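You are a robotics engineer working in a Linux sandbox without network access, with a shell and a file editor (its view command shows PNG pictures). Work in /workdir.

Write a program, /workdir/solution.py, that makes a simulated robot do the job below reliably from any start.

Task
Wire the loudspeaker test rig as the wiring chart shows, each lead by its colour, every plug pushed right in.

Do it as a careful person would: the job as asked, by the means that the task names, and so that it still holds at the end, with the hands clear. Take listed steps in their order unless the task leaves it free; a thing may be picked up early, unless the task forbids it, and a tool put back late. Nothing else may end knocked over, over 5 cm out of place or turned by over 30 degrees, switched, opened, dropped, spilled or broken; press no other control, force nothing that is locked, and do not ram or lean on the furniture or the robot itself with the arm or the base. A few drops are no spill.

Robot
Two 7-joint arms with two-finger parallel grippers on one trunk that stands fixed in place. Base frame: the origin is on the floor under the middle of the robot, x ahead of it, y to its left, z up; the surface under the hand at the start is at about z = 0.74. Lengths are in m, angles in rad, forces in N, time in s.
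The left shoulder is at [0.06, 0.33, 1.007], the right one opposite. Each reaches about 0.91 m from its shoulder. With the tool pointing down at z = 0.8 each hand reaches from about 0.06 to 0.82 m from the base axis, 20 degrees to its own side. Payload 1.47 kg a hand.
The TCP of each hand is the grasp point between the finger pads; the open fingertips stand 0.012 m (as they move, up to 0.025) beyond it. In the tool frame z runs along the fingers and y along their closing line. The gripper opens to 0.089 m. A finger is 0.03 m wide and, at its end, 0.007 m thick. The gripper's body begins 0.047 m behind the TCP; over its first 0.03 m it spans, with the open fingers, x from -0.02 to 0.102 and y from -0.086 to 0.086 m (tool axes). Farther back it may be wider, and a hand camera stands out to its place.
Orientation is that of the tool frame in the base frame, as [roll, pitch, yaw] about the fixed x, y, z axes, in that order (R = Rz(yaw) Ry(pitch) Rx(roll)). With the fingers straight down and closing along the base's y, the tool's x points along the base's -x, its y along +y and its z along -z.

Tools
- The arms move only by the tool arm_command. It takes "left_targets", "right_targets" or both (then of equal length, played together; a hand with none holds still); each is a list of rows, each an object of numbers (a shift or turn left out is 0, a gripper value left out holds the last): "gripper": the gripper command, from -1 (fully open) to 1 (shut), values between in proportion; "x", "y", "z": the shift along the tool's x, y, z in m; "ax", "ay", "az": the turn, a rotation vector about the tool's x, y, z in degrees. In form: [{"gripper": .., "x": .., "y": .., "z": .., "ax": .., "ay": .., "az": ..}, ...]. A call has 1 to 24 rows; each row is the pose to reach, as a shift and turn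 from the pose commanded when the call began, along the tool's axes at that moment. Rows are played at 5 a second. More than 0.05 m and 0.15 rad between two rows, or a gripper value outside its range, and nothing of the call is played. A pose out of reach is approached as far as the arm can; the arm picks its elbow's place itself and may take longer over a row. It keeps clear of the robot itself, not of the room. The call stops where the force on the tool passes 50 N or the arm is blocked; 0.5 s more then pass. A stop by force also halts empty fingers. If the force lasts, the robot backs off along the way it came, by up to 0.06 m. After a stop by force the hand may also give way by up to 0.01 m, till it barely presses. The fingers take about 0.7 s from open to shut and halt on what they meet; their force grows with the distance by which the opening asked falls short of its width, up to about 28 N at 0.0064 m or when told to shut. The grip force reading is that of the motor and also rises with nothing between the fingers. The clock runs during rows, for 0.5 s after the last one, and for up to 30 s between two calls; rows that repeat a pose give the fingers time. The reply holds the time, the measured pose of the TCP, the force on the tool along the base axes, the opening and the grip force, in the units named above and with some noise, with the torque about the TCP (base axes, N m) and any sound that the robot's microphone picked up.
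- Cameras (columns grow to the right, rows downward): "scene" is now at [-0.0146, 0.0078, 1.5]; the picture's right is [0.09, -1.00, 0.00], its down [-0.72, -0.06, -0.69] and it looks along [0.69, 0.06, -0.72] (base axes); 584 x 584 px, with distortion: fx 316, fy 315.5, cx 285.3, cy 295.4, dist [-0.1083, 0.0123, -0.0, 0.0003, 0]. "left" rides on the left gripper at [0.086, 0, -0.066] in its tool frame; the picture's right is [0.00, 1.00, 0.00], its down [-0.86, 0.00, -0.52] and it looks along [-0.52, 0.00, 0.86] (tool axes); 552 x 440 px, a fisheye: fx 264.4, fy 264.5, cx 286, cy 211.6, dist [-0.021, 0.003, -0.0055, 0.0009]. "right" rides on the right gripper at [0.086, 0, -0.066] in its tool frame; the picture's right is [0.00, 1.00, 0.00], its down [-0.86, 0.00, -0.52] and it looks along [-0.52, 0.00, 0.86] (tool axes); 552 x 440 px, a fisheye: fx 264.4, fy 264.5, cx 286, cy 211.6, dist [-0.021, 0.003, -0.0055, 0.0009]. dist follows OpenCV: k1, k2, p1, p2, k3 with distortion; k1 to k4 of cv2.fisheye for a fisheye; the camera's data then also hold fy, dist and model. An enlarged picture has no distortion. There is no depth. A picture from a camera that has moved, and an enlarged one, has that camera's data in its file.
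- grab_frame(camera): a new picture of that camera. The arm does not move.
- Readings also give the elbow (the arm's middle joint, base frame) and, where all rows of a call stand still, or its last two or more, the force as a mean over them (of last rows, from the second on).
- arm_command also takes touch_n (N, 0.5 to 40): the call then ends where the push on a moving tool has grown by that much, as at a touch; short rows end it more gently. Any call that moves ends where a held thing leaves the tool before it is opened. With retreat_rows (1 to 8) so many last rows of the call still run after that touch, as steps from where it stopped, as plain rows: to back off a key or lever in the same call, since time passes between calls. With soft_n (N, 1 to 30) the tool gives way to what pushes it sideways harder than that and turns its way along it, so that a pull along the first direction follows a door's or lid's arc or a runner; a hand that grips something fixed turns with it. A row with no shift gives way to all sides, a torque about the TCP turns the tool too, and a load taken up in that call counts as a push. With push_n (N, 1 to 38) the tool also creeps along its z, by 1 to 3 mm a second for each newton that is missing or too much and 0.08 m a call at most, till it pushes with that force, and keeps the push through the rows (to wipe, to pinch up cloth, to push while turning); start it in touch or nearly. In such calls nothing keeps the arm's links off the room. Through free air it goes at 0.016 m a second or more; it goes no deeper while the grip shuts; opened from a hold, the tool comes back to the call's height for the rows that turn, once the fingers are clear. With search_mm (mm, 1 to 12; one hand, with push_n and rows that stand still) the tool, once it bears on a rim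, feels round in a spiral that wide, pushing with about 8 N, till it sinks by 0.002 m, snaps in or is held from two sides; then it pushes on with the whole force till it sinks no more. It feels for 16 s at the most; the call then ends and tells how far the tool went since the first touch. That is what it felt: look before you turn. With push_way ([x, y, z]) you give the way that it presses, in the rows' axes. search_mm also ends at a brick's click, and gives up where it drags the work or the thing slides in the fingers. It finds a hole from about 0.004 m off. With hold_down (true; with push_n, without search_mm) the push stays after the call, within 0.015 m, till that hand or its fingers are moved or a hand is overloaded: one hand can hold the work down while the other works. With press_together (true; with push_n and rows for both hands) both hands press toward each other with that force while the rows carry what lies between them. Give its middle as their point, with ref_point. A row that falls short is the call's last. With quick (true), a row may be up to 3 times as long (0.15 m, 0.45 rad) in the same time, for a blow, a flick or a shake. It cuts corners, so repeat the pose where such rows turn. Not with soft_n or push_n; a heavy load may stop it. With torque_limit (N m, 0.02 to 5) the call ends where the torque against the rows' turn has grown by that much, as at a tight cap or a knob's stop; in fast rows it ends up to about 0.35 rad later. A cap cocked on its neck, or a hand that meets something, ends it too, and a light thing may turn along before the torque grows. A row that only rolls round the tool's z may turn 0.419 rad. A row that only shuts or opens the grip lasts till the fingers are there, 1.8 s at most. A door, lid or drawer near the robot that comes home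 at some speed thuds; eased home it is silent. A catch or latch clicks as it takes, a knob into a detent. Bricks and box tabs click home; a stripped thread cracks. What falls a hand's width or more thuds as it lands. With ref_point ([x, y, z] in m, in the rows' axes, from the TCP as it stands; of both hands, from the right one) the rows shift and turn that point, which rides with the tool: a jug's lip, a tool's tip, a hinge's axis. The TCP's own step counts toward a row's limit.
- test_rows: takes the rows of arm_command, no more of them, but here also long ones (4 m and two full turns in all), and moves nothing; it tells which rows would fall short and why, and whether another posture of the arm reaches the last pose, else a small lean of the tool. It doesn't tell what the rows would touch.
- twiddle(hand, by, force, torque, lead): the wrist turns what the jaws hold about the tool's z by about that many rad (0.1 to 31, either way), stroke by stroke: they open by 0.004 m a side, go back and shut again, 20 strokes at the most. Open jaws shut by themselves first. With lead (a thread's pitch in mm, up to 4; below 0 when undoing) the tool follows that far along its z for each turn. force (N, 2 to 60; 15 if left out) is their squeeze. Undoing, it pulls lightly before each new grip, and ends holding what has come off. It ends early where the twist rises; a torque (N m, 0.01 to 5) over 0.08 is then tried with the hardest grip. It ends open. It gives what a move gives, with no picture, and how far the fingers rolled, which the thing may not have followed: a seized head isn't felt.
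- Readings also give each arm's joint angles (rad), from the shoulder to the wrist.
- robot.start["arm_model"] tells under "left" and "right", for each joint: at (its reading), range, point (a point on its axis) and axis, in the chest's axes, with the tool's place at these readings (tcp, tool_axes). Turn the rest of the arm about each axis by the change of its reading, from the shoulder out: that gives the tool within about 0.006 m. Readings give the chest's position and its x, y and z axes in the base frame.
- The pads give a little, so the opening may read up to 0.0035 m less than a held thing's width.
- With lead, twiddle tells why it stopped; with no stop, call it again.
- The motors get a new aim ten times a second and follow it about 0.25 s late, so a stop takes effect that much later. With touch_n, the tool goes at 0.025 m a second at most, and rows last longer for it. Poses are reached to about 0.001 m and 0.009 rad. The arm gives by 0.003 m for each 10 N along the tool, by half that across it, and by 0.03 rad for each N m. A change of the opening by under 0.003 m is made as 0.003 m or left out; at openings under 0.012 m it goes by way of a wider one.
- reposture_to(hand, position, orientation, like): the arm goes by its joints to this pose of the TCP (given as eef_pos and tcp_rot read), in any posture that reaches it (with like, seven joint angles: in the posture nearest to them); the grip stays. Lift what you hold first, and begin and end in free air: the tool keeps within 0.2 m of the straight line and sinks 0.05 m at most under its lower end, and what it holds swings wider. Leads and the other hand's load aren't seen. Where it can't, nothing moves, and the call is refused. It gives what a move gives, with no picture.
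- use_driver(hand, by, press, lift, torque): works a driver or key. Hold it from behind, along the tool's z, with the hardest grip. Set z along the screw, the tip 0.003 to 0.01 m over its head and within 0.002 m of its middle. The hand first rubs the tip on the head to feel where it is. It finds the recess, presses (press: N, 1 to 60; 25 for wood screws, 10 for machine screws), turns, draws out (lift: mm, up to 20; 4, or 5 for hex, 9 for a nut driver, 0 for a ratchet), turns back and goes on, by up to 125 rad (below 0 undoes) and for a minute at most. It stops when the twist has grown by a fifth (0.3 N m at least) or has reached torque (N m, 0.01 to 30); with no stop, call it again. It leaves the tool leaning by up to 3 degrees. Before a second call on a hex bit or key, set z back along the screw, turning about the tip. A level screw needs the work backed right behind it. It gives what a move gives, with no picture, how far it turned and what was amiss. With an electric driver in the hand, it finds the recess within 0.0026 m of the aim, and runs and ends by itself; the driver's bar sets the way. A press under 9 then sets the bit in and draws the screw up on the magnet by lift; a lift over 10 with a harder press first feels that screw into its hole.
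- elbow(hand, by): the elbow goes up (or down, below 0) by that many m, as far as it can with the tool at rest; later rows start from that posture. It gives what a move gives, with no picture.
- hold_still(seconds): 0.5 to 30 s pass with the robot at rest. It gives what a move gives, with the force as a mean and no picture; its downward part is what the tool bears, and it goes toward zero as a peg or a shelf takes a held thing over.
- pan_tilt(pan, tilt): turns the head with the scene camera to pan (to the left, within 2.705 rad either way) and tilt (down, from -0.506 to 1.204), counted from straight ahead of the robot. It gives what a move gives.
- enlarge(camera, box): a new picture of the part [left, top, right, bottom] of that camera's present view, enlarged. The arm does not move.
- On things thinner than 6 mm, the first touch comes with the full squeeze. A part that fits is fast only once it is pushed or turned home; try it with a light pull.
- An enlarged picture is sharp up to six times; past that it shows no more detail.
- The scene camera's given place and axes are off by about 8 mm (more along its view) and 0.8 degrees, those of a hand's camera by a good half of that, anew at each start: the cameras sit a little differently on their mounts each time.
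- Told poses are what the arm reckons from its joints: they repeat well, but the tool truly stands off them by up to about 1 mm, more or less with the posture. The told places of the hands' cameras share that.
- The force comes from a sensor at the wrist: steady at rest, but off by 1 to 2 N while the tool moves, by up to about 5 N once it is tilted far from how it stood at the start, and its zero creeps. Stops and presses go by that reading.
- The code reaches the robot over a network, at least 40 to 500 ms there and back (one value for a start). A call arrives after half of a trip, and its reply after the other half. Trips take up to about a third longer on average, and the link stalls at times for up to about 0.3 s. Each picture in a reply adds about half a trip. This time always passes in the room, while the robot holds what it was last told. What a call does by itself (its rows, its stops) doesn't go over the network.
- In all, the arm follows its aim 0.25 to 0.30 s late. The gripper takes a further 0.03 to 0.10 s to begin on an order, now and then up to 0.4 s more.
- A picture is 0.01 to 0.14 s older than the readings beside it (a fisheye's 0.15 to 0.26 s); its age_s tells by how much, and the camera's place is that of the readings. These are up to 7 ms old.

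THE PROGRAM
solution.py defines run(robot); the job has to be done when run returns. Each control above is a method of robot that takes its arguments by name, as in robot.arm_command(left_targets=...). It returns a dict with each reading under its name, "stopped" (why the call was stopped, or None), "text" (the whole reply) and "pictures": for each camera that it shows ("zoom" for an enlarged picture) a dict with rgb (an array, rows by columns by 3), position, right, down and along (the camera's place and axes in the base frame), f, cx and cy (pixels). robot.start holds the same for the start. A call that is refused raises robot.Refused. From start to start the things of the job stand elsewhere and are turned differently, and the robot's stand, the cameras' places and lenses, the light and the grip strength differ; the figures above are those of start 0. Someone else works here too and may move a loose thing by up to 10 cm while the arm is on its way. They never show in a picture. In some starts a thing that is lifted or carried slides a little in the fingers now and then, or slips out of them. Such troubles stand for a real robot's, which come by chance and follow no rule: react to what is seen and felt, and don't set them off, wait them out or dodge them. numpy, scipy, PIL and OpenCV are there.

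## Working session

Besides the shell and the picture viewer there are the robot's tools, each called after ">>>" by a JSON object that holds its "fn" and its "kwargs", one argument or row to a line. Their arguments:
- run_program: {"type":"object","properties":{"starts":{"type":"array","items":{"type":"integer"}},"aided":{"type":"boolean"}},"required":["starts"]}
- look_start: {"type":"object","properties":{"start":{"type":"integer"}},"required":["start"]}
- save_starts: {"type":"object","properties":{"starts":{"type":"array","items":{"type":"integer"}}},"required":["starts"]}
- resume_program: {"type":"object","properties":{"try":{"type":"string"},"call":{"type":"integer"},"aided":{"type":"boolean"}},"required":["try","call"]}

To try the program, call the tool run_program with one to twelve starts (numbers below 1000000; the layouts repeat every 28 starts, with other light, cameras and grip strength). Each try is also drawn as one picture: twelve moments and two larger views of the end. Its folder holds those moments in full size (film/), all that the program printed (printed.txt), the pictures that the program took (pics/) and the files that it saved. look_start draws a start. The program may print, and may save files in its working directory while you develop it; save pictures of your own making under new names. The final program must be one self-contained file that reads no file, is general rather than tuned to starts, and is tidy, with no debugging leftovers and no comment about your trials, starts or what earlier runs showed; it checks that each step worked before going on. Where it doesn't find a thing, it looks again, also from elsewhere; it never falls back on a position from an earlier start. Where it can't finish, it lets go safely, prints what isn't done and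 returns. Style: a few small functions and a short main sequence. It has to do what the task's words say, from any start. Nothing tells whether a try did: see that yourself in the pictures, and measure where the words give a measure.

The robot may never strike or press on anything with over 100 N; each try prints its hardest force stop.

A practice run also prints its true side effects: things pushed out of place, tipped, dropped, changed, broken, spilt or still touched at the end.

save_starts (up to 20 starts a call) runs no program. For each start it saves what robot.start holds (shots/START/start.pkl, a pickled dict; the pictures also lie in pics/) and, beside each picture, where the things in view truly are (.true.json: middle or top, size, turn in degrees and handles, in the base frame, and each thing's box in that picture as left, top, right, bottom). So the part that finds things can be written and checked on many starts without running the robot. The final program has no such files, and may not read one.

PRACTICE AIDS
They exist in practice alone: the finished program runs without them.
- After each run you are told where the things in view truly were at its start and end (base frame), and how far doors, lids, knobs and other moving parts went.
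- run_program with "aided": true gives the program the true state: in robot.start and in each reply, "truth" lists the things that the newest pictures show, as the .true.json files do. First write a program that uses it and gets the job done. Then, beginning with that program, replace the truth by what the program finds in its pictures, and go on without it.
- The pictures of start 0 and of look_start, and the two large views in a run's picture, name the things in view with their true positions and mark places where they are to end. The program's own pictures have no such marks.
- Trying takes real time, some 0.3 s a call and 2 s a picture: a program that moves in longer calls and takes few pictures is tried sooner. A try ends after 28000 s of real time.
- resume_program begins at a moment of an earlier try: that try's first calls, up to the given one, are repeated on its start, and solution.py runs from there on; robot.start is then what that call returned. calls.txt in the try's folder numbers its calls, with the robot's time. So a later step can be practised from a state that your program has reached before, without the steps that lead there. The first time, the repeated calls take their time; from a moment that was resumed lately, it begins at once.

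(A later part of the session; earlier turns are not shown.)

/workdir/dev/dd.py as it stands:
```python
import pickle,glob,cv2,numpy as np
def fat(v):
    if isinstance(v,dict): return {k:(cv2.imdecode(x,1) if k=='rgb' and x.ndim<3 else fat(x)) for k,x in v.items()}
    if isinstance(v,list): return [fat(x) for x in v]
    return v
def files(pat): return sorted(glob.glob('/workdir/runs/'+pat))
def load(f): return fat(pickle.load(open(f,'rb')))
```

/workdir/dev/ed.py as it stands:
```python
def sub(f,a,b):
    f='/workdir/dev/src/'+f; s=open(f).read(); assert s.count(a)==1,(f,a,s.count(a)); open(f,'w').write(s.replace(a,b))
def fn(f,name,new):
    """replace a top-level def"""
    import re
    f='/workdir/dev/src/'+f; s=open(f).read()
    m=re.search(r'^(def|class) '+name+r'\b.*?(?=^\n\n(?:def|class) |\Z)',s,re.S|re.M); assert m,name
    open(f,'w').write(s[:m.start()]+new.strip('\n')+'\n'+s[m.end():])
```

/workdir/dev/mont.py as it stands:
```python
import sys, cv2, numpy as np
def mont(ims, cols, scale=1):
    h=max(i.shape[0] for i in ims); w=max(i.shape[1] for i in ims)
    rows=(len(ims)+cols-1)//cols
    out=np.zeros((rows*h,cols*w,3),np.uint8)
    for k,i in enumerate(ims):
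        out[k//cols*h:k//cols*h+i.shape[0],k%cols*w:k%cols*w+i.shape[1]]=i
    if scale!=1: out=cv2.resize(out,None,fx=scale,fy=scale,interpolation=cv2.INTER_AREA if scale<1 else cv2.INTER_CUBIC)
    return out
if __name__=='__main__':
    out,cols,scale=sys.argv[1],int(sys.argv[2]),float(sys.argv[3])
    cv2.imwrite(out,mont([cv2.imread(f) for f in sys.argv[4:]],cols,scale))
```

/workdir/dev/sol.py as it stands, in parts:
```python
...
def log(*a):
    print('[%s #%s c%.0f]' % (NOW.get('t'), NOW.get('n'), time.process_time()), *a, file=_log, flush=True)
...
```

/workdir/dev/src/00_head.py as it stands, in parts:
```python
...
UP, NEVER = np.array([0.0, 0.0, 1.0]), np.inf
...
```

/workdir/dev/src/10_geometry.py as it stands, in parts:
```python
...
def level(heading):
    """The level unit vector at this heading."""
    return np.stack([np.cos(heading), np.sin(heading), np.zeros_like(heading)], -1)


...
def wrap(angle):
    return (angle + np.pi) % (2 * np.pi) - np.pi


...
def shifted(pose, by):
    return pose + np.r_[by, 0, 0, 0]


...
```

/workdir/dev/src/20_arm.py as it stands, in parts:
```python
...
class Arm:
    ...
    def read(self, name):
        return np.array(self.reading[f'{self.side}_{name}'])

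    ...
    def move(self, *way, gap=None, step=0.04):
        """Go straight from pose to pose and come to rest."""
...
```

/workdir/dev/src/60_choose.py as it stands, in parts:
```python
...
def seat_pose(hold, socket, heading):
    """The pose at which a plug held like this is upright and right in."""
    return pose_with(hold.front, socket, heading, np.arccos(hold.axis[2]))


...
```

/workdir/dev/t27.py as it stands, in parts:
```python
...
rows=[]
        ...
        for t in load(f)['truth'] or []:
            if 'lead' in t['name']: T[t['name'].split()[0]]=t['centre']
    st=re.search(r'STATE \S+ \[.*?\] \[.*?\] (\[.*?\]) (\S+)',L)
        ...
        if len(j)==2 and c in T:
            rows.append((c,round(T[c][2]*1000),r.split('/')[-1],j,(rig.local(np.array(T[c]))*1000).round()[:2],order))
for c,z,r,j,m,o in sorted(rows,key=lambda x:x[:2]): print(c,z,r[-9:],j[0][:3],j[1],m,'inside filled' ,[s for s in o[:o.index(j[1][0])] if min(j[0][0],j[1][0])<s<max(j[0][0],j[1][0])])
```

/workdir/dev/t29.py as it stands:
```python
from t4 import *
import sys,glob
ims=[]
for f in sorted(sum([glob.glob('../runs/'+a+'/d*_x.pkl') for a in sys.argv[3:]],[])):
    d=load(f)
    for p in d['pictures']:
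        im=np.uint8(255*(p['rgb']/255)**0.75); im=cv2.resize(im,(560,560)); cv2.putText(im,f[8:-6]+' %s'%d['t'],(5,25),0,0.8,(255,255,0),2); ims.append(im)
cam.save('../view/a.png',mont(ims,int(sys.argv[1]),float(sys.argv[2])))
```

>>> {"fn": "resume_program", "kwargs": {
  "try": "023_start95",
  "call": 481,
  "aided": true
}}

```text
start 95: the program ran to its end; ended at 737 s after 63 calls; force stops 0; side effects: none; picture: runs/039_start95/film.png
truly, at the start (base frame, m): green lead middle [0.613, 0.219, 0.743]; green plug middle [0.42, 0.226, 0.746], turned -94.0 degrees; green plug middle [0.806, 0.215, 0.746], turned 90.0 degrees; white lead middle [0.534, 0.244, 0.743]; white plug middle [0.341, 0.229, 0.746], turned -88.0 degrees; white plug middle [0.726, 0.262, 0.746], turned 97.0 degrees; red lead middle [0.597, 0.295, 0.743]; red plug middle [0.396, 0.295, 0.747], turned -93.0 degrees; red plug middle [0.798, 0.296, 0.747], turned 92.0 degrees; yellow lead middle [0.573, 0.325, 0.743]; yellow plug middle [0.38, 0.325, 0.746], turned 102.0 degrees; yellow plug middle [0.766, 0.325, 0.746], turned 96.0 degrees; blue lead middle [0.628, 0.355, 0.743]; blue plug middle [0.427, 0.355, 0.747], turned -93.0 degrees; blue plug middle [0.829, 0.357, 0.747], turned 93.0 degrees; purple lead middle [0.573, 0.385, 0.743]
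truly, at the end (base frame, m): green lead middle [0.485, 0.086, 0.879]; green plug middle [0.38, 0.117, 0.798], turned -108.0 degrees; green plug middle [0.578, 0.117, 0.798], turned 135.0 degrees; white lead middle [0.398, 0.067, 0.87]; white plug middle [0.346, 0.117, 0.798], turned -126.0 degrees; white plug middle [0.445, 0.117, 0.798], turned 78.0 degrees; red lead middle [0.754, 0.107, 0.824]; red plug middle [0.68, 0.117, 0.79], turned -77.0 degrees; red plug middle [0.813, 0.117, 0.79], turned 74.0 degrees; yellow lead middle [0.615, 0.108, 0.846]; yellow plug middle [0.479, 0.117, 0.798], turned -102.0 degrees; yellow plug middle [0.745, 0.117, 0.798], turned 70.0 degrees; blue lead middle [0.723, 0.087, 0.891]; blue plug middle [0.646, 0.117, 0.79], turned -92.0 degrees; blue plug middle [0.779, 0.117, 0.794], turned 120.0 degrees; purple lead middle [0.573, 0.385, 0.743]
```

>>> {"fn": "resume_program", "kwargs": {
  "try": "032_start95",
  "call": 483,
  "aided": true
}}

```text
start 95: the program ran to its end; ended at 736 s after 64 calls; force stops 0; side effects: none; picture: runs/040_start95/film.png
truly, at the start (base frame, m): green lead middle [0.613, 0.219, 0.743]; green plug middle [0.42, 0.226, 0.746], turned -94.0 degrees; green plug middle [0.806, 0.215, 0.746], turned 90.0 degrees; white lead middle [0.534, 0.244, 0.743]; white plug middle [0.341, 0.229, 0.746], turned -88.0 degrees; white plug middle [0.726, 0.262, 0.746], turned 97.0 degrees; red lead middle [0.597, 0.295, 0.743]; red plug middle [0.396, 0.295, 0.747], turned -93.0 degrees; red plug middle [0.798, 0.296, 0.747], turned 92.0 degrees; yellow lead middle [0.573, 0.325, 0.743]; yellow plug middle [0.38, 0.325, 0.746], turned 102.0 degrees; yellow plug middle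 [0.766, 0.325, 0.746], turned 96.0 degrees; blue lead middle [0.628, 0.355, 0.743]; blue plug middle [0.427, 0.355, 0.747], turned -93.0 degrees; blue plug middle [0.829, 0.357, 0.747], turned 93.0 degrees; purple lead middle [0.573, 0.385, 0.743]
truly, at the end (base frame, m): green lead middle [0.484, 0.086, 0.879]; green plug middle [0.38, 0.117, 0.798], turned -108.0 degrees; green plug middle [0.578, 0.117, 0.798], turned 135.0 degrees; white lead middle [0.398, 0.067, 0.87]; white plug middle [0.346, 0.117, 0.798], turned -126.0 degrees; white plug middle [0.445, 0.117, 0.798], turned 78.0 degrees; red lead middle [0.752, 0.105, 0.828]; red plug middle [0.68, 0.117, 0.79], turned -77.0 degrees; red plug middle [0.813, 0.117, 0.79], turned 74.0 degrees; yellow lead middle [0.614, 0.108, 0.845]; yellow plug middle [0.479, 0.117, 0.798], turned -102.0 degrees; yellow plug middle [0.745, 0.117, 0.798], turned 70.0 degrees; blue lead middle [0.722, 0.087, 0.891]; blue plug middle [0.646, 0.117, 0.79], turned -92.0 degrees; blue plug middle [0.779, 0.117, 0.793], turned 117.0 degrees; purple lead middle [0.573, 0.385, 0.743]
```

>>> {"fn": "resume_program", "kwargs": {
  "try": "035_start77",
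  "call": 506,
  "aided": true
}}

```text
start 77: the program ran to its end; ended at 823 s after 63 calls; force stops 0; side effects: none; picture: runs/041_start77/film.png
truly, at the start (base frame, m): green lead middle [0.486, 0.072, 0.743]; green plug middle [0.294, 0.084, 0.746], turned -96.0 degrees; green plug middle [0.679, 0.063, 0.746], turned 89.0 degrees; white lead middle [0.52, 0.111, 0.743]; white plug middle [0.327, 0.113, 0.746], turned -93.0 degrees; white plug middle [0.713, 0.11, 0.746], turned 92.0 degrees; red lead middle [0.556, 0.143, 0.743]; red plug middle [0.355, 0.144, 0.747], turned -93.0 degrees; red plug middle [0.757, 0.143, 0.747], turned 92.0 degrees; yellow lead middle [0.523, 0.175, 0.743]; yellow plug middle [0.33, 0.175, 0.746], turned 102.0 degrees; yellow plug middle [0.716, 0.175, 0.746], turned 96.0 degrees; blue lead middle [0.578, 0.207, 0.743]; blue plug middle [0.377, 0.209, 0.747], turned -94.0 degrees; blue plug middle [0.779, 0.207, 0.747], turned 92.0 degrees; purple lead middle [0.524, 0.251, 0.743]
truly, at the end (base frame, m): green lead middle [0.421, -0.06, 0.882]; green plug middle [0.33, -0.033, 0.798], turned 175.0 degrees; green plug middle [0.528, -0.033, 0.798], turned 92.0 degrees; white lead middle [0.357, -0.069, 0.885]; white plug middle [0.296, -0.033, 0.798], turned -122.0 degrees; white plug middle [0.395, -0.033, 0.798], turned 146.0 degrees; red lead middle [0.714, -0.047, 0.822]; red plug middle [0.63, -0.033, 0.79], turned -76.0 degrees; red plug middle [0.763, -0.033, 0.79], turned 49.0 degrees; yellow lead middle [0.566, -0.048, 0.865]; yellow plug middle [0.429, -0.033, 0.798], turned -102.0 degrees; yellow plug middle [0.695, -0.033, 0.798], turned 129.0 degrees; blue lead middle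 [0.704, -0.042, 0.863]; blue plug middle [0.596, -0.033, 0.79], turned -91.0 degrees; blue plug middle [0.729, -0.033, 0.794], turned 113.0 degrees; purple lead middle [0.524, 0.251, 0.743]
```

```bash
cd /workdir/dev; grep -h 'down\|stroke\|standing\|!' ../runs/039*/log.txt ../runs/040*/log.txt ../runs/041*/log.txt | cut -c1-120; python3 t29.py 10 0.36 '039*' '040*' '041*'
```

```text
[680.1 #4 c1] down False [ 0.487  -0.373   0.2293] [-0.3 -0.1  0. ] 0.018
[681.4 #6 c1] stroke [-0.7  2.4  0.2] [ 0.7 -0.5  0. ]
[682.4 #7 c1] stroke [-1.1  5.4  0.5] [ 0.5 -0.8  0.1]
[683.4 #8 c1] stroke [-2.1  7.8  0.4] [ 0.8 -0.9  0.3]
[684.5 #9 c1] stroke [-2.4 10.5  0.3] [ 0.5 -1.3  0.3]
[685.5 #10 c1] stroke [-3.6 13.5  0.3] [ 0.6 -1.6  1. ]
[706.0 #32 c1]   standing blue 3.0 0.73
[711.4 #36 c1] down False [ 0.187  -0.273   0.0293] [ 0.2 -0.2 -0.2] 0.018
[712.6 #38 c1] stroke [ 0.7 -3.6  0.1] [ 0.2  0.1 -0.2]
[713.6 #39 c1] stroke [ 2.4 -7.3  0.1] [ 0.   0.1 -0.1]
[714.6 #40 c1] stroke [  2.8 -10.4   0. ] [0.2 0.2 0. ]
[715.7 #41 c1] stroke [  3.7 -14.2  -0.2] [ 0.   0.4 -0.1]
[716.7 #42 c1] stroke [  5.3 -17.5  -0.4] [-0.1  0.7  0.2]
[736.8 #63 c2]   standing blue 4.2 0.81
[678.3 #4 c0] down False [ 0.2703 -0.4777  2.5293] [-1.4  0.9  4.3] 0.018
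[679.5 #6 c0] stroke [-0.2  0.   2.4] [ 1.5 -1.6  3.2]
[680.5 #7 c0] stroke [-0.5  2.   2.7] [ 1.6 -2.7  3.1]
[681.6 #8 c0] stroke [-1.5  3.9  2.3] [ 1.5 -3.3  3.2]
[682.6 #9 c0] stroke [-2.3  7.6  2.3] [ 1.2 -3.3  3.2]
[683.6 #10 c0] stroke [-3.1 10.2  2.4] [ 1.2 -3.   3.2]
[704.5 #32 c1]   standing blue 3.8 0.76
[709.9 #36 c1] down False [0.0703 0.2223 0.6293] [-0.9  0.5  3.2] 0.018
[711.0 #38 c1] stroke [ 1.3 -1.4  0.5] [-2.   2.1  3.8]
[712.1 #39 c1] stroke [ 2.7 -4.6  0.3] [-2.   2.3  3.1]
[713.1 #40 c1] stroke [ 3.2 -9.3 -0.4] [-0.1  1.2  2.7]
[714.1 #41 c1] stroke [  4.  -12.9  -0.6] [-0.7  1.3  3. ]
[715.2 #42 c1] stroke [  4.7 -16.7  -0.6] [-0.7  1.7  3.3]
[735.9 #64 c1]   standing blue 4.0 0.64
[757.3 #4 c1] down False [-0.2087 -0.3043  0.3662] [-0.1  0.6  2.1] 0.0184
[758.7 #6 c1] stroke [-1.2  1.5  0.1] [ 0.6 -1.7  2.3]
[759.9 #7 c1] stroke [-2.1  4.8  0.2] [ 1.2 -1.9  2.1]
[761.0 #8 c1] stroke [-2.8  6.8  0.3] [ 1.4 -2.5  2.6]
[762.1 #9 c1] stroke [-3.5  9.3  0.2] [ 1.8 -2.8  2.9]
[763.3 #10 c1] stroke [-4.3 12.1  0.3] [ 1.9 -2.5  2.9]
[786.0 #32 c1]   standing blue 4.2 0.73
[792.8 #36 c1] down False [-0.0087  0.3957  0.3662] [-0.3 -0.4  1.3] 0.018
[794.3 #38 c1] stroke [ 1.4 -1.7  0.1] [-0.4  1.1  2.7]
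[795.4 #39 c1] stroke [ 2.2 -5.9  0.2] [-0.5  1.5  2.6]
[796.6 #40 c1] stroke [ 2.7 -8.8  0.3] [-0.2  2.   2.9]
[797.8 #41 c1] stroke [  3.6 -12.6   0.2] [-0.3  1.8  3. ]
[799.0 #42 c1] stroke [  5.2 -16.2   0.2] [-0.7  1.4  2.8]
[821.9 #63 c2]   standing blue 4.8 0.74
```

View /workdir/view/a.png

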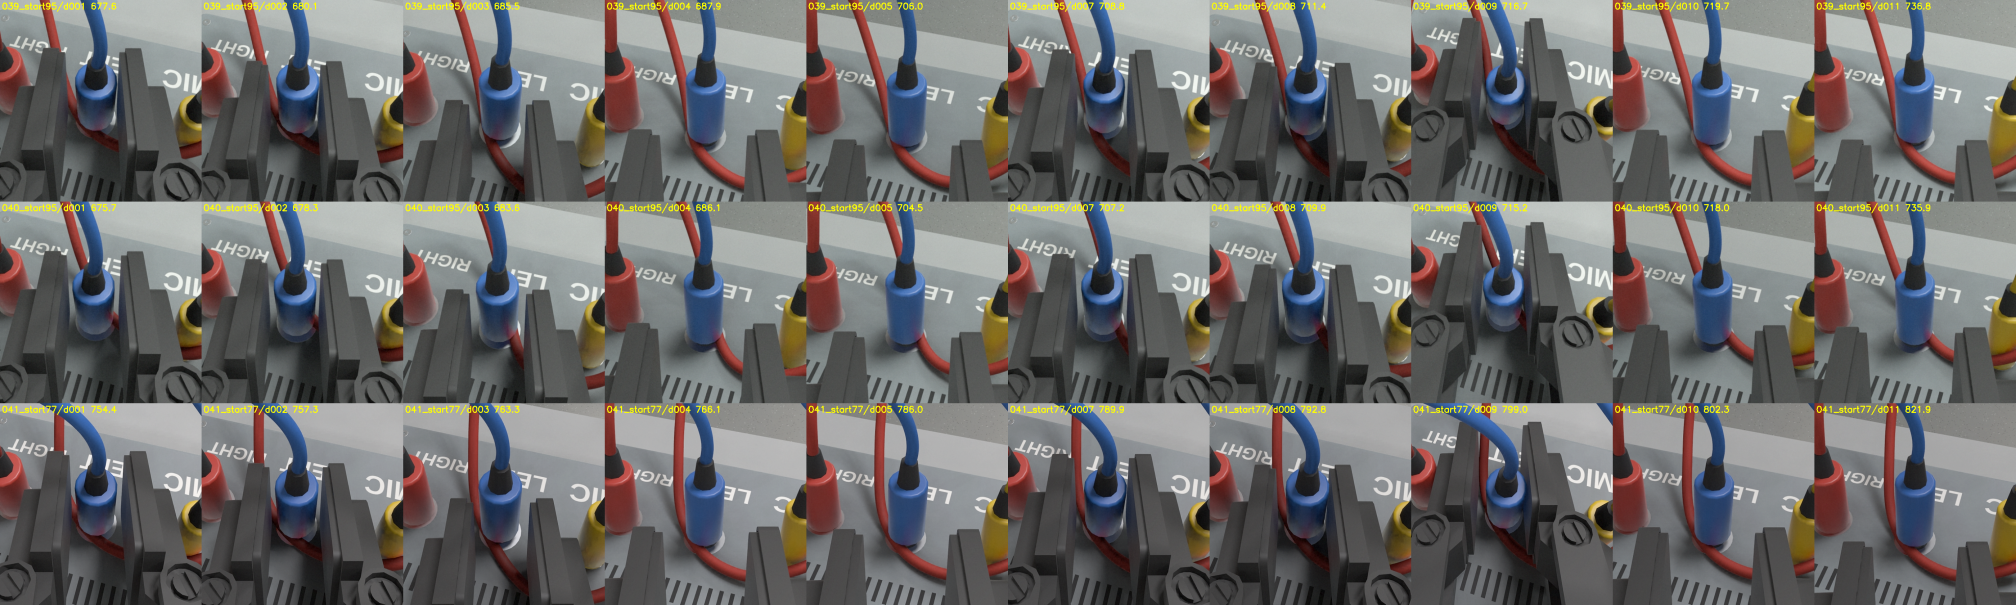

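```bash
cd /workdir/dev; python3 - <<'EOF'
from t4 import *
d=load(files('023_start95/d*end.pkl')[0])
for t in d['truth'][:3]: print({k:(np.round(v,3).tolist() if not isinstance(v,(str,dict)) else v) for k,v in t.items()})
EOF
```

```text
{'name': 'green lead', 'centre': [0.484, 0.08, 0.875], 'corners': [[0.378, 0.117, 0.831], [0.408, 0.077, 0.877], [0.569, 0.083, 0.888], [0.578, 0.117, 0.822]], 'top_z': 0.898}
{'name': 'green plug', 'centre': [0.38, 0.117, 0.798], 'size': [0.012, 0.012, 0.052], 'yaw': -108.0, 'tilt': 0, 'foot_top_z': [0.772, 0.824]}
{'name': 'green plug', 'centre': [0.578, 0.117, 0.798], 'size': [0.012, 0.012, 0.052], 'yaw': 135.0, 'tilt': 1, 'foot_top_z': [0.772, 0.824]}
```

```bash
cd /workdir/dev; python3 - <<'EOF'
s=open('t27.py').read()
s=s.replace("T={}","T={};Y={}").replace("            if 'lead' in t['name']","            if 'plug' in t['name']: Y[tuple(t['centre'])]=t['yaw']\n            if 'lead' in t['name']")
s=s.replace("            rows.append((c,","""            ya=[[y for p,y in Y.items() if np.linalg.norm((np.array(p)-rig.sockets[k])[:2])<0.005] for k in sorted([j[0][0],j[1][0]])]
            if not all(ya): continue
            tw=round(np.degrees(wrap(np.radians(ya[1][0]-ya[0][0]-180))))
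            rows.append((c,tw,""")
s=s.replace("for c,z,r,j,m,o in","for c,tw,z,r,j,m,o in").replace("print(c,z,","print(c,'tw',tw,'z',z,")
open('t31.py','w').write(s)
EOF
python3 t31.py '01[5-9]*' '02[0-3]*' | grep -v purple | sed 's/inside filled//; s/, False//' | awk '{printf "%s %s %s %s | ", $3,$5,$7 $10,$NF=="[]"?"-":"in"; if(NR%8==0) print ""} {if($1!=p) printf "\n<%s>\n",$1; p=$1}'
```

```text
7 891 (7,(10, in | 
<blue>
9 881 (7,(10, in | 16 888 (7,(10, in | 18 891 (7,(10, in | 18 891 (7,(10, in | 19 891 (7,(10, in | 19 892 (7,(10, in | 19 881 (7,(10, in | 
20 891 (7,(10, in | 20 878 (7,(10, in | 21 889 (7,(10, in | 22 890 (7,(10, in | 24 890 (7,(10, in | 24 889 (7,(10, in | 24 887 (7,(10, in | 25 890 (7,(10, in | 
25 891 (7,(10, in | 25 892 (7,(10, in | 25 890 (7,(10, in | 26 886 (7,(10, in | 27 895 (7,(10, in | 27 863 (7,(10, in | 27 892 (7,(10, in | 28 883 (7,(10, in | 
28 890 (7,(10, in | 28 891 (7,(10, in | 29 860 (7,(10, in | 29 889 (7,(10, in | 31 889 (7,(10, in | 35 839 (7,(10, in | 40 891 (7,(10, in | 51 890 (10,(7, in | 
68 891 (7,(10, in | 94 881 (10,(7, in | -105 891 (1,(5, - | 
<green>
-49 840 (1,(5, in | -48 839 (1,(5, in | -28 822 (5,(1, in | -11 822 (1,(5, in | -9 859 (1,(5, - | 
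-9 855 (1,(5, - | -3 840 (5,(1, - | 8 856 (1,(5, - | 20 888 (1,(5, in | 33 829 (1,(5, in | 34 834 (1,(5, - | 37 815 (1,(5, in | 51 882 (5,(1, - | 
56 874 (1,(5, - | 60 876 (1,(5, in | 61 863 (1,(5, - | 63 875 (1,(5, in | 65 884 (1,(5, in | 67 868 (1,(5, in | 68 877 (1,(5, in | 68 846 (1,(5, - | 
70 871 (1,(5, - | 87 877 (1,(5, - | 88 870 (1,(5, in | 94 882 (5,(1, - | 96 876 (5,(1, - | 96 870 (1,(5, - | 97 880 (5,(1, - | 98 864 (5,(1, - | 
99 834 (5,(1, in | 105 879 (5,(1, - | 142 841 (5,(1, in | -146 893 (8,(11, in | 
<red>
-107 837 (8,(11, in | -84 823 (8,(11, in | -82 891 (8,(11, - | -82 845 (8,(11, in | 
-55 827 (8,(11, in | -54 821 (8,(11, in | -53 888 (8,(11, in | -47 890 (8,(11, in | -46 823 (8,(11, in | -32 891 (8,(11, in | -28 826 (8,(11, in | -27 886 (8,(11, - | 
-27 888 (8,(11, - | -26 886 (8,(11, - | -23 884 (8,(11, - | -20 883 (8,(11, - | -17 894 (8,(11, in | -16 884 (8,(11, - | -15 883 (8,(11, - | -15 873 (8,(11, - | 
-14 880 (8,(11, - | -11 887 (8,(11, in | -11 877 (8,(11, - | 1 892 (8,(11, in | 10 892 (8,(11, - | 75 889 (11,(8, in | 79 853 (11,(8, - | 155 829 (8,(11, in | 
174 828 (8,(11, in | -19 828 (0,(2, in | 
<white>
-8 869 (0,(2, - | -8 864 (0,(2, - | -2 863 (0,(2, - | 0 858 (0,(2, - | 2 891 (2,(0, in | 18 807 (0,(2, - | 
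21 886 (0,(2, in | 24 868 (0,(2, - | 25 808 (0,(2, - | 25 875 (0,(2, - | 28 871 (0,(2, - | 30 872 (0,(2, - | 38 888 (0,(2, in | 42 888 (0,(2, in | 
44 887 (0,(2, in | 44 874 (0,(2, - | 46 888 (0,(2, in | 47 888 (0,(2, in | 49 885 (0,(2, in | 49 892 (0,(2, in | 49 878 (0,(2, - | 50 886 (0,(2, in | 
57 858 (0,(2, in | 57 887 (0,(2, in | 59 894 (0,(2, in | 59 886 (0,(2, in | 73 885 (0,(2, - | 74 876 (0,(2, - | 74 879 (0,(2, in | 86 890 (0,(2, in | 
88 885 (0,(2, in | 92 884 (0,(2, in | -14 861 (3,(9, - | 
<yellow>
-11 826 (3,(9, in | -9 847 (3,(9, in | -5 822 (3,(9, - | 14 858 (3,(9, in | 18 863 (3,(9, in | 
21 847 (3,(9, in | 26 856 (3,(9, in | 27 861 (3,(9, in | 29 854 (3,(9, in | 29 862 (3,(9, in | 30 863 (3,(9, in | 30 830 (3,(9, in | 30 858 (3,(9, in | 
31 862 (3,(9, in | 32 862 (3,(9, in | 32 861 (3,(9, in | 34 869 (3,(9, in | 35 858 (3,(9, in | 42 863 (3,(9, - | 49 863 (3,(9, in | 49 862 (3,(9, - | 
50 864 (3,(9, in | 51 863 (3,(9, in | 53 863 (3,(9, in | 54 864 (3,(9, in | 56 869 (3,(9, in | 57 863 (3,(9, in | 72 866 (3,(9, in | 78 864 (3,(9, in | 
92 851 (9,(3, in | 92 863 (9,(3, in | 122 864 (9,(3, in | 
```

```bash
cd /workdir/dev; cp old/v23/*.py src/; cat > o.py <<'EOF'
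from ed import *
fn('70_work.py','sweep','''
def sweep(arm, kind, hold, place, heading):
    """Stroke from a socket's middle to both sides, with the pin just clear of the lid, to push a cord off it."""
    log('NOTE sweep')  # DEV
    low = seat_pose(hold, place + (kind.pin + 0.0018) * UP, heading)
    for along in 0, -0.035, 0.025, 0:
        arm.move(shifted(low, along * level(heading)), step=0.008)
''')
EOF
python3 o.py; python3 mkres.py 023_start95:437 022_start77:448 022_start84:200 022_start84:531 020_start56:421 n=1 && echo ok
```

```text
ok
```

>>> {"fn": "resume_program", "kwargs": {
  "try": "023_start95",
  "call": 437,
  "aided": true
}}

```text
start 95: the program ran to its end; ended at 804 s after 151 calls; force stops 0; side effects: none; picture: runs/042_start95/film.png
truly, at the start (base frame, m): green lead middle [0.613, 0.219, 0.743]; green plug middle [0.42, 0.226, 0.746], turned -94.0 degrees; green plug middle [0.806, 0.215, 0.746], turned 90.0 degrees; white lead middle [0.534, 0.244, 0.743]; white plug middle [0.341, 0.229, 0.746], turned -88.0 degrees; white plug middle [0.726, 0.262, 0.746], turned 97.0 degrees; red lead middle [0.597, 0.295, 0.743]; red plug middle [0.396, 0.295, 0.747], turned -93.0 degrees; red plug middle [0.798, 0.296, 0.747], turned 92.0 degrees; yellow lead middle [0.573, 0.325, 0.743]; yellow plug middle [0.38, 0.325, 0.746], turned 102.0 degrees; yellow plug middle [0.766, 0.325, 0.746], turned 96.0 degrees; blue lead middle [0.628, 0.355, 0.743]; blue plug middle [0.427, 0.355, 0.747], turned -93.0 degrees; blue plug middle [0.829, 0.357, 0.747], turned 93.0 degrees; purple lead middle [0.573, 0.385, 0.743]
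truly, at the end (base frame, m): green lead middle [0.485, 0.085, 0.878]; green plug middle [0.38, 0.117, 0.798], turned -108.0 degrees; green plug middle [0.578, 0.117, 0.798], turned 135.0 degrees; white lead middle [0.398, 0.067, 0.87]; white plug middle [0.346, 0.117, 0.798], turned -126.0 degrees; white plug middle [0.445, 0.117, 0.798], turned 78.0 degrees; red lead middle [0.752, 0.105, 0.828]; red plug middle [0.68, 0.117, 0.79], turned -77.0 degrees; red plug middle [0.813, 0.117, 0.79], turned 74.0 degrees; yellow lead middle [0.615, 0.108, 0.846]; yellow plug middle [0.479, 0.117, 0.798], turned -102.0 degrees; yellow plug middle [0.745, 0.117, 0.798], turned 70.0 degrees; blue lead middle [0.723, 0.088, 0.892]; blue plug middle [0.646, 0.117, 0.79], turned -92.0 degrees; blue plug middle [0.779, 0.117, 0.794], turned 117.0 degrees; purple lead middle [0.611, 0.174, 0.803]
```

>>> {"fn": "resume_program", "kwargs": {
  "try": "022_start77",
  "call": 448,
  "aided": true
}}

```text
start 77: the program ran to its end; ended at 766 s after 63 calls; force stops 0; side effects: none; picture: runs/043_start77/film.png
truly, at the start (base frame, m): green lead middle [0.486, 0.072, 0.743]; green plug middle [0.294, 0.084, 0.746], turned -96.0 degrees; green plug middle [0.679, 0.063, 0.746], turned 89.0 degrees; white lead middle [0.52, 0.111, 0.743]; white plug middle [0.327, 0.113, 0.746], turned -93.0 degrees; white plug middle [0.713, 0.11, 0.746], turned 92.0 degrees; red lead middle [0.556, 0.143, 0.743]; red plug middle [0.355, 0.144, 0.747], turned -93.0 degrees; red plug middle [0.757, 0.143, 0.747], turned 92.0 degrees; yellow lead middle [0.523, 0.175, 0.743]; yellow plug middle [0.33, 0.175, 0.746], turned 102.0 degrees; yellow plug middle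 [0.716, 0.175, 0.746], turned 96.0 degrees; blue lead middle [0.578, 0.207, 0.743]; blue plug middle [0.377, 0.209, 0.747], turned -94.0 degrees; blue plug middle [0.779, 0.207, 0.747], turned 92.0 degrees; purple lead middle [0.524, 0.251, 0.743]
truly, at the end (base frame, m): green lead middle [0.421, -0.06, 0.882]; green plug middle [0.33, -0.033, 0.798], turned 175.0 degrees; green plug middle [0.528, -0.033, 0.798], turned 92.0 degrees; white lead middle [0.357, -0.069, 0.885]; white plug middle [0.296, -0.033, 0.798], turned -122.0 degrees; white plug middle [0.395, -0.033, 0.798], turned 146.0 degrees; red lead middle [0.711, -0.049, 0.827]; red plug middle [0.63, -0.033, 0.79], turned -76.0 degrees; red plug middle [0.763, -0.033, 0.79], turned 49.0 degrees; yellow lead middle [0.566, -0.05, 0.864]; yellow plug middle [0.429, -0.033, 0.798], turned -102.0 degrees; yellow plug middle [0.695, -0.033, 0.798], turned 129.0 degrees; blue lead middle [0.698, -0.052, 0.875]; blue plug middle [0.596, -0.033, 0.79], turned -91.0 degrees; blue plug middle [0.729, -0.033, 0.79], turned 111.0 degrees; purple lead middle [0.524, 0.251, 0.743]
```

>>> {"fn": "resume_program", "kwargs": {
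  "try": "022_start84",
  "call": 200,
  "aided": true
}}

```text
start 84: the program ran to its end; ended at 421 s after 66 calls; force stops 0; side effects: none; picture: runs/044_start84/film.png
truly, at the start (base frame, m): green lead middle [0.629, -0.167, 0.743]; green plug middle [0.494, -0.029, 0.746], turned -138.0 degrees; green plug middle [0.765, -0.304, 0.746], turned 47.0 degrees; white lead middle [0.643, -0.131, 0.743]; white plug middle [0.509, 0.008, 0.746], turned -139.0 degrees; white plug middle [0.778, -0.27, 0.746], turned 46.0 degrees; red lead middle [0.666, -0.108, 0.743]; red plug middle [0.524, 0.035, 0.747], turned -138.0 degrees; red plug middle [0.808, -0.25, 0.747], turned 47.0 degrees; yellow lead middle [0.67, -0.07, 0.743]; yellow plug middle [0.534, 0.067, 0.746], turned 57.0 degrees; yellow plug middle [0.807, -0.206, 0.746], turned 50.0 degrees; blue lead middle [0.758, -0.092, 0.743]; blue plug middle [0.609, 0.043, 0.747], turned -135.0 degrees; blue plug middle [0.908, -0.226, 0.747], turned 50.0 degrees; purple lead middle [0.687, 0.034, 0.743]
truly, at the end (base frame, m): green lead middle [0.438, -0.189, 0.858]; green plug middle [0.387, -0.08, 0.798], turned -83.0 degrees; green plug middle [0.527, -0.22, 0.798], turned -86.0 degrees; white lead middle [0.411, -0.118, 0.823]; white plug middle [0.363, -0.056, 0.798], turned -80.0 degrees; white plug middle [0.432, -0.126, 0.798], turned -66.0 degrees; red lead middle [0.664, -0.109, 0.743]; red plug middle [0.524, 0.034, 0.747], turned 62.0 degrees; red plug middle [0.808, -0.25, 0.747], turned 53.0 degrees; yellow lead middle [0.575, -0.174, 0.798]; yellow plug middle [0.457, -0.15, 0.798], turned -106.0 degrees; yellow plug middle [0.737, -0.123, 0.746],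 turned 114.0 degrees; blue lead middle [0.758, -0.092, 0.743]; blue plug middle [0.609, 0.043, 0.747], turned -135.0 degrees; blue plug middle [0.908, -0.226, 0.747], turned 50.0 degrees; purple lead middle [0.687, 0.034, 0.743]
```

>>> {"fn": "resume_program", "kwargs": {
  "try": "022_start84",
  "call": 531,
  "aided": true
}}

```text
start 84: the program ran to its end; ended at 866 s after 49 calls; force stops 0; side effects: none; picture: runs/045_start84/film.png
truly, at the start (base frame, m): green lead middle [0.629, -0.167, 0.743]; green plug middle [0.494, -0.029, 0.746], turned -138.0 degrees; green plug middle [0.765, -0.304, 0.746], turned 47.0 degrees; white lead middle [0.643, -0.131, 0.743]; white plug middle [0.509, 0.008, 0.746], turned -139.0 degrees; white plug middle [0.778, -0.27, 0.746], turned 46.0 degrees; red lead middle [0.666, -0.108, 0.743]; red plug middle [0.524, 0.035, 0.747], turned -138.0 degrees; red plug middle [0.808, -0.25, 0.747], turned 47.0 degrees; yellow lead middle [0.67, -0.07, 0.743]; yellow plug middle [0.534, 0.067, 0.746], turned 57.0 degrees; yellow plug middle [0.807, -0.206, 0.746], turned 50.0 degrees; blue lead middle [0.758, -0.092, 0.743]; blue plug middle [0.609, 0.043, 0.747], turned -135.0 degrees; blue plug middle [0.908, -0.226, 0.747], turned 50.0 degrees; purple lead middle [0.687, 0.034, 0.743]
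truly, at the end (base frame, m): green lead middle [0.438, -0.189, 0.858]; green plug middle [0.387, -0.08, 0.798], turned -83.0 degrees; green plug middle [0.526, -0.22, 0.798], turned -84.0 degrees; white lead middle [0.42, -0.117, 0.82]; white plug middle [0.363, -0.056, 0.798], turned -80.0 degrees; white plug middle [0.433, -0.126, 0.798], turned -66.0 degrees; red lead middle [0.629, -0.38, 0.854]; red plug middle [0.599, -0.292, 0.79], turned 44.0 degrees; red plug middle [0.693, -0.386, 0.79], turned -36.0 degrees; yellow lead middle [0.552, -0.253, 0.818]; yellow plug middle [0.457, -0.15, 0.798], turned -106.0 degrees; yellow plug middle [0.645, -0.338, 0.798], turned 118.0 degrees; blue lead middle [0.655, -0.344, 0.841]; blue plug middle [0.575, -0.268, 0.79], turned -106.0 degrees; blue plug middle [0.669, -0.362, 0.79], turned -141.0 degrees; purple lead middle [0.518, -0.233, 0.896]
```

```bash
cd /workdir/dev; ls; ls src old; wc -l src/*; cat build.py
```

```text
ba0.py
base.py
build.py
cam.py
dd.py
devhead.py
e1.py
e10.py
e11.py
e12.py
e13.py
e14.py
e15.py
e16.py
e17.py
e2.py
e3.py
e4.py
e5.py
e6.py
e7.py
e8.py
e9.py
ed.py
kin.py
mkres.py
mont.py
o.py
o1.txt
o2.txt
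odd.sh
old
org.pkl
reach.py
res.py
rigs.pkl
sol.py
src
sum.py
t1.py
t10.py
t11.py
t12.py
t13.py
t14.py
t15.py
t16.py
t17.py
t18.py
t19.py
t2.py
t20.py
t21.py
t22.py
t23.py
t24.py
t25.py
t26.py
t27.py
t28.py
t29.py
t3.py
t30.py
t31.py
t4.py
t5.py
t6.py
t7.py
t8.py
t9.py
t_chart0.py
t_job.py
t_plan.py
t_rig.py
tri.py
tt.sh
old:
summit
v17
v18
v19
v20
v20a
v21
v22
v23

src:
00_head.py
10_geometry.py
20_arm.py
30_rig.py
40_survey.py
50_plugs.py
60_choose.py
70_work.py
   58 src/00_head.py
  103 src/10_geometry.py
  164 src/20_arm.py
  115 src/30_rig.py
  164 src/40_survey.py
  162 src/50_plugs.py
  214 src/60_choose.py
  302 src/70_work.py
 1282 total
import sys,glob,re
final='final' in sys.argv
parts=[open(f).read() for f in sorted(glob.glob('/workdir/dev/src/*.py'))]
s='\n\n'.join(parts)
if final:
    s=''.join(l for l in s.splitlines(True) if '# DEV' not in l)
else:
    s=s.replace('\nUP, ',open('/workdir/dev/devhead.py').read()+'\nUP, ',1)
    for a in sys.argv[1:]:
        if a.endswith('.py'): s+='\n\n'+open('/workdir/dev/'+a).read()
open('/workdir/dev/sol.py' if 'lib' in sys.argv else '/workdir/solution.py','w').write(s)
```

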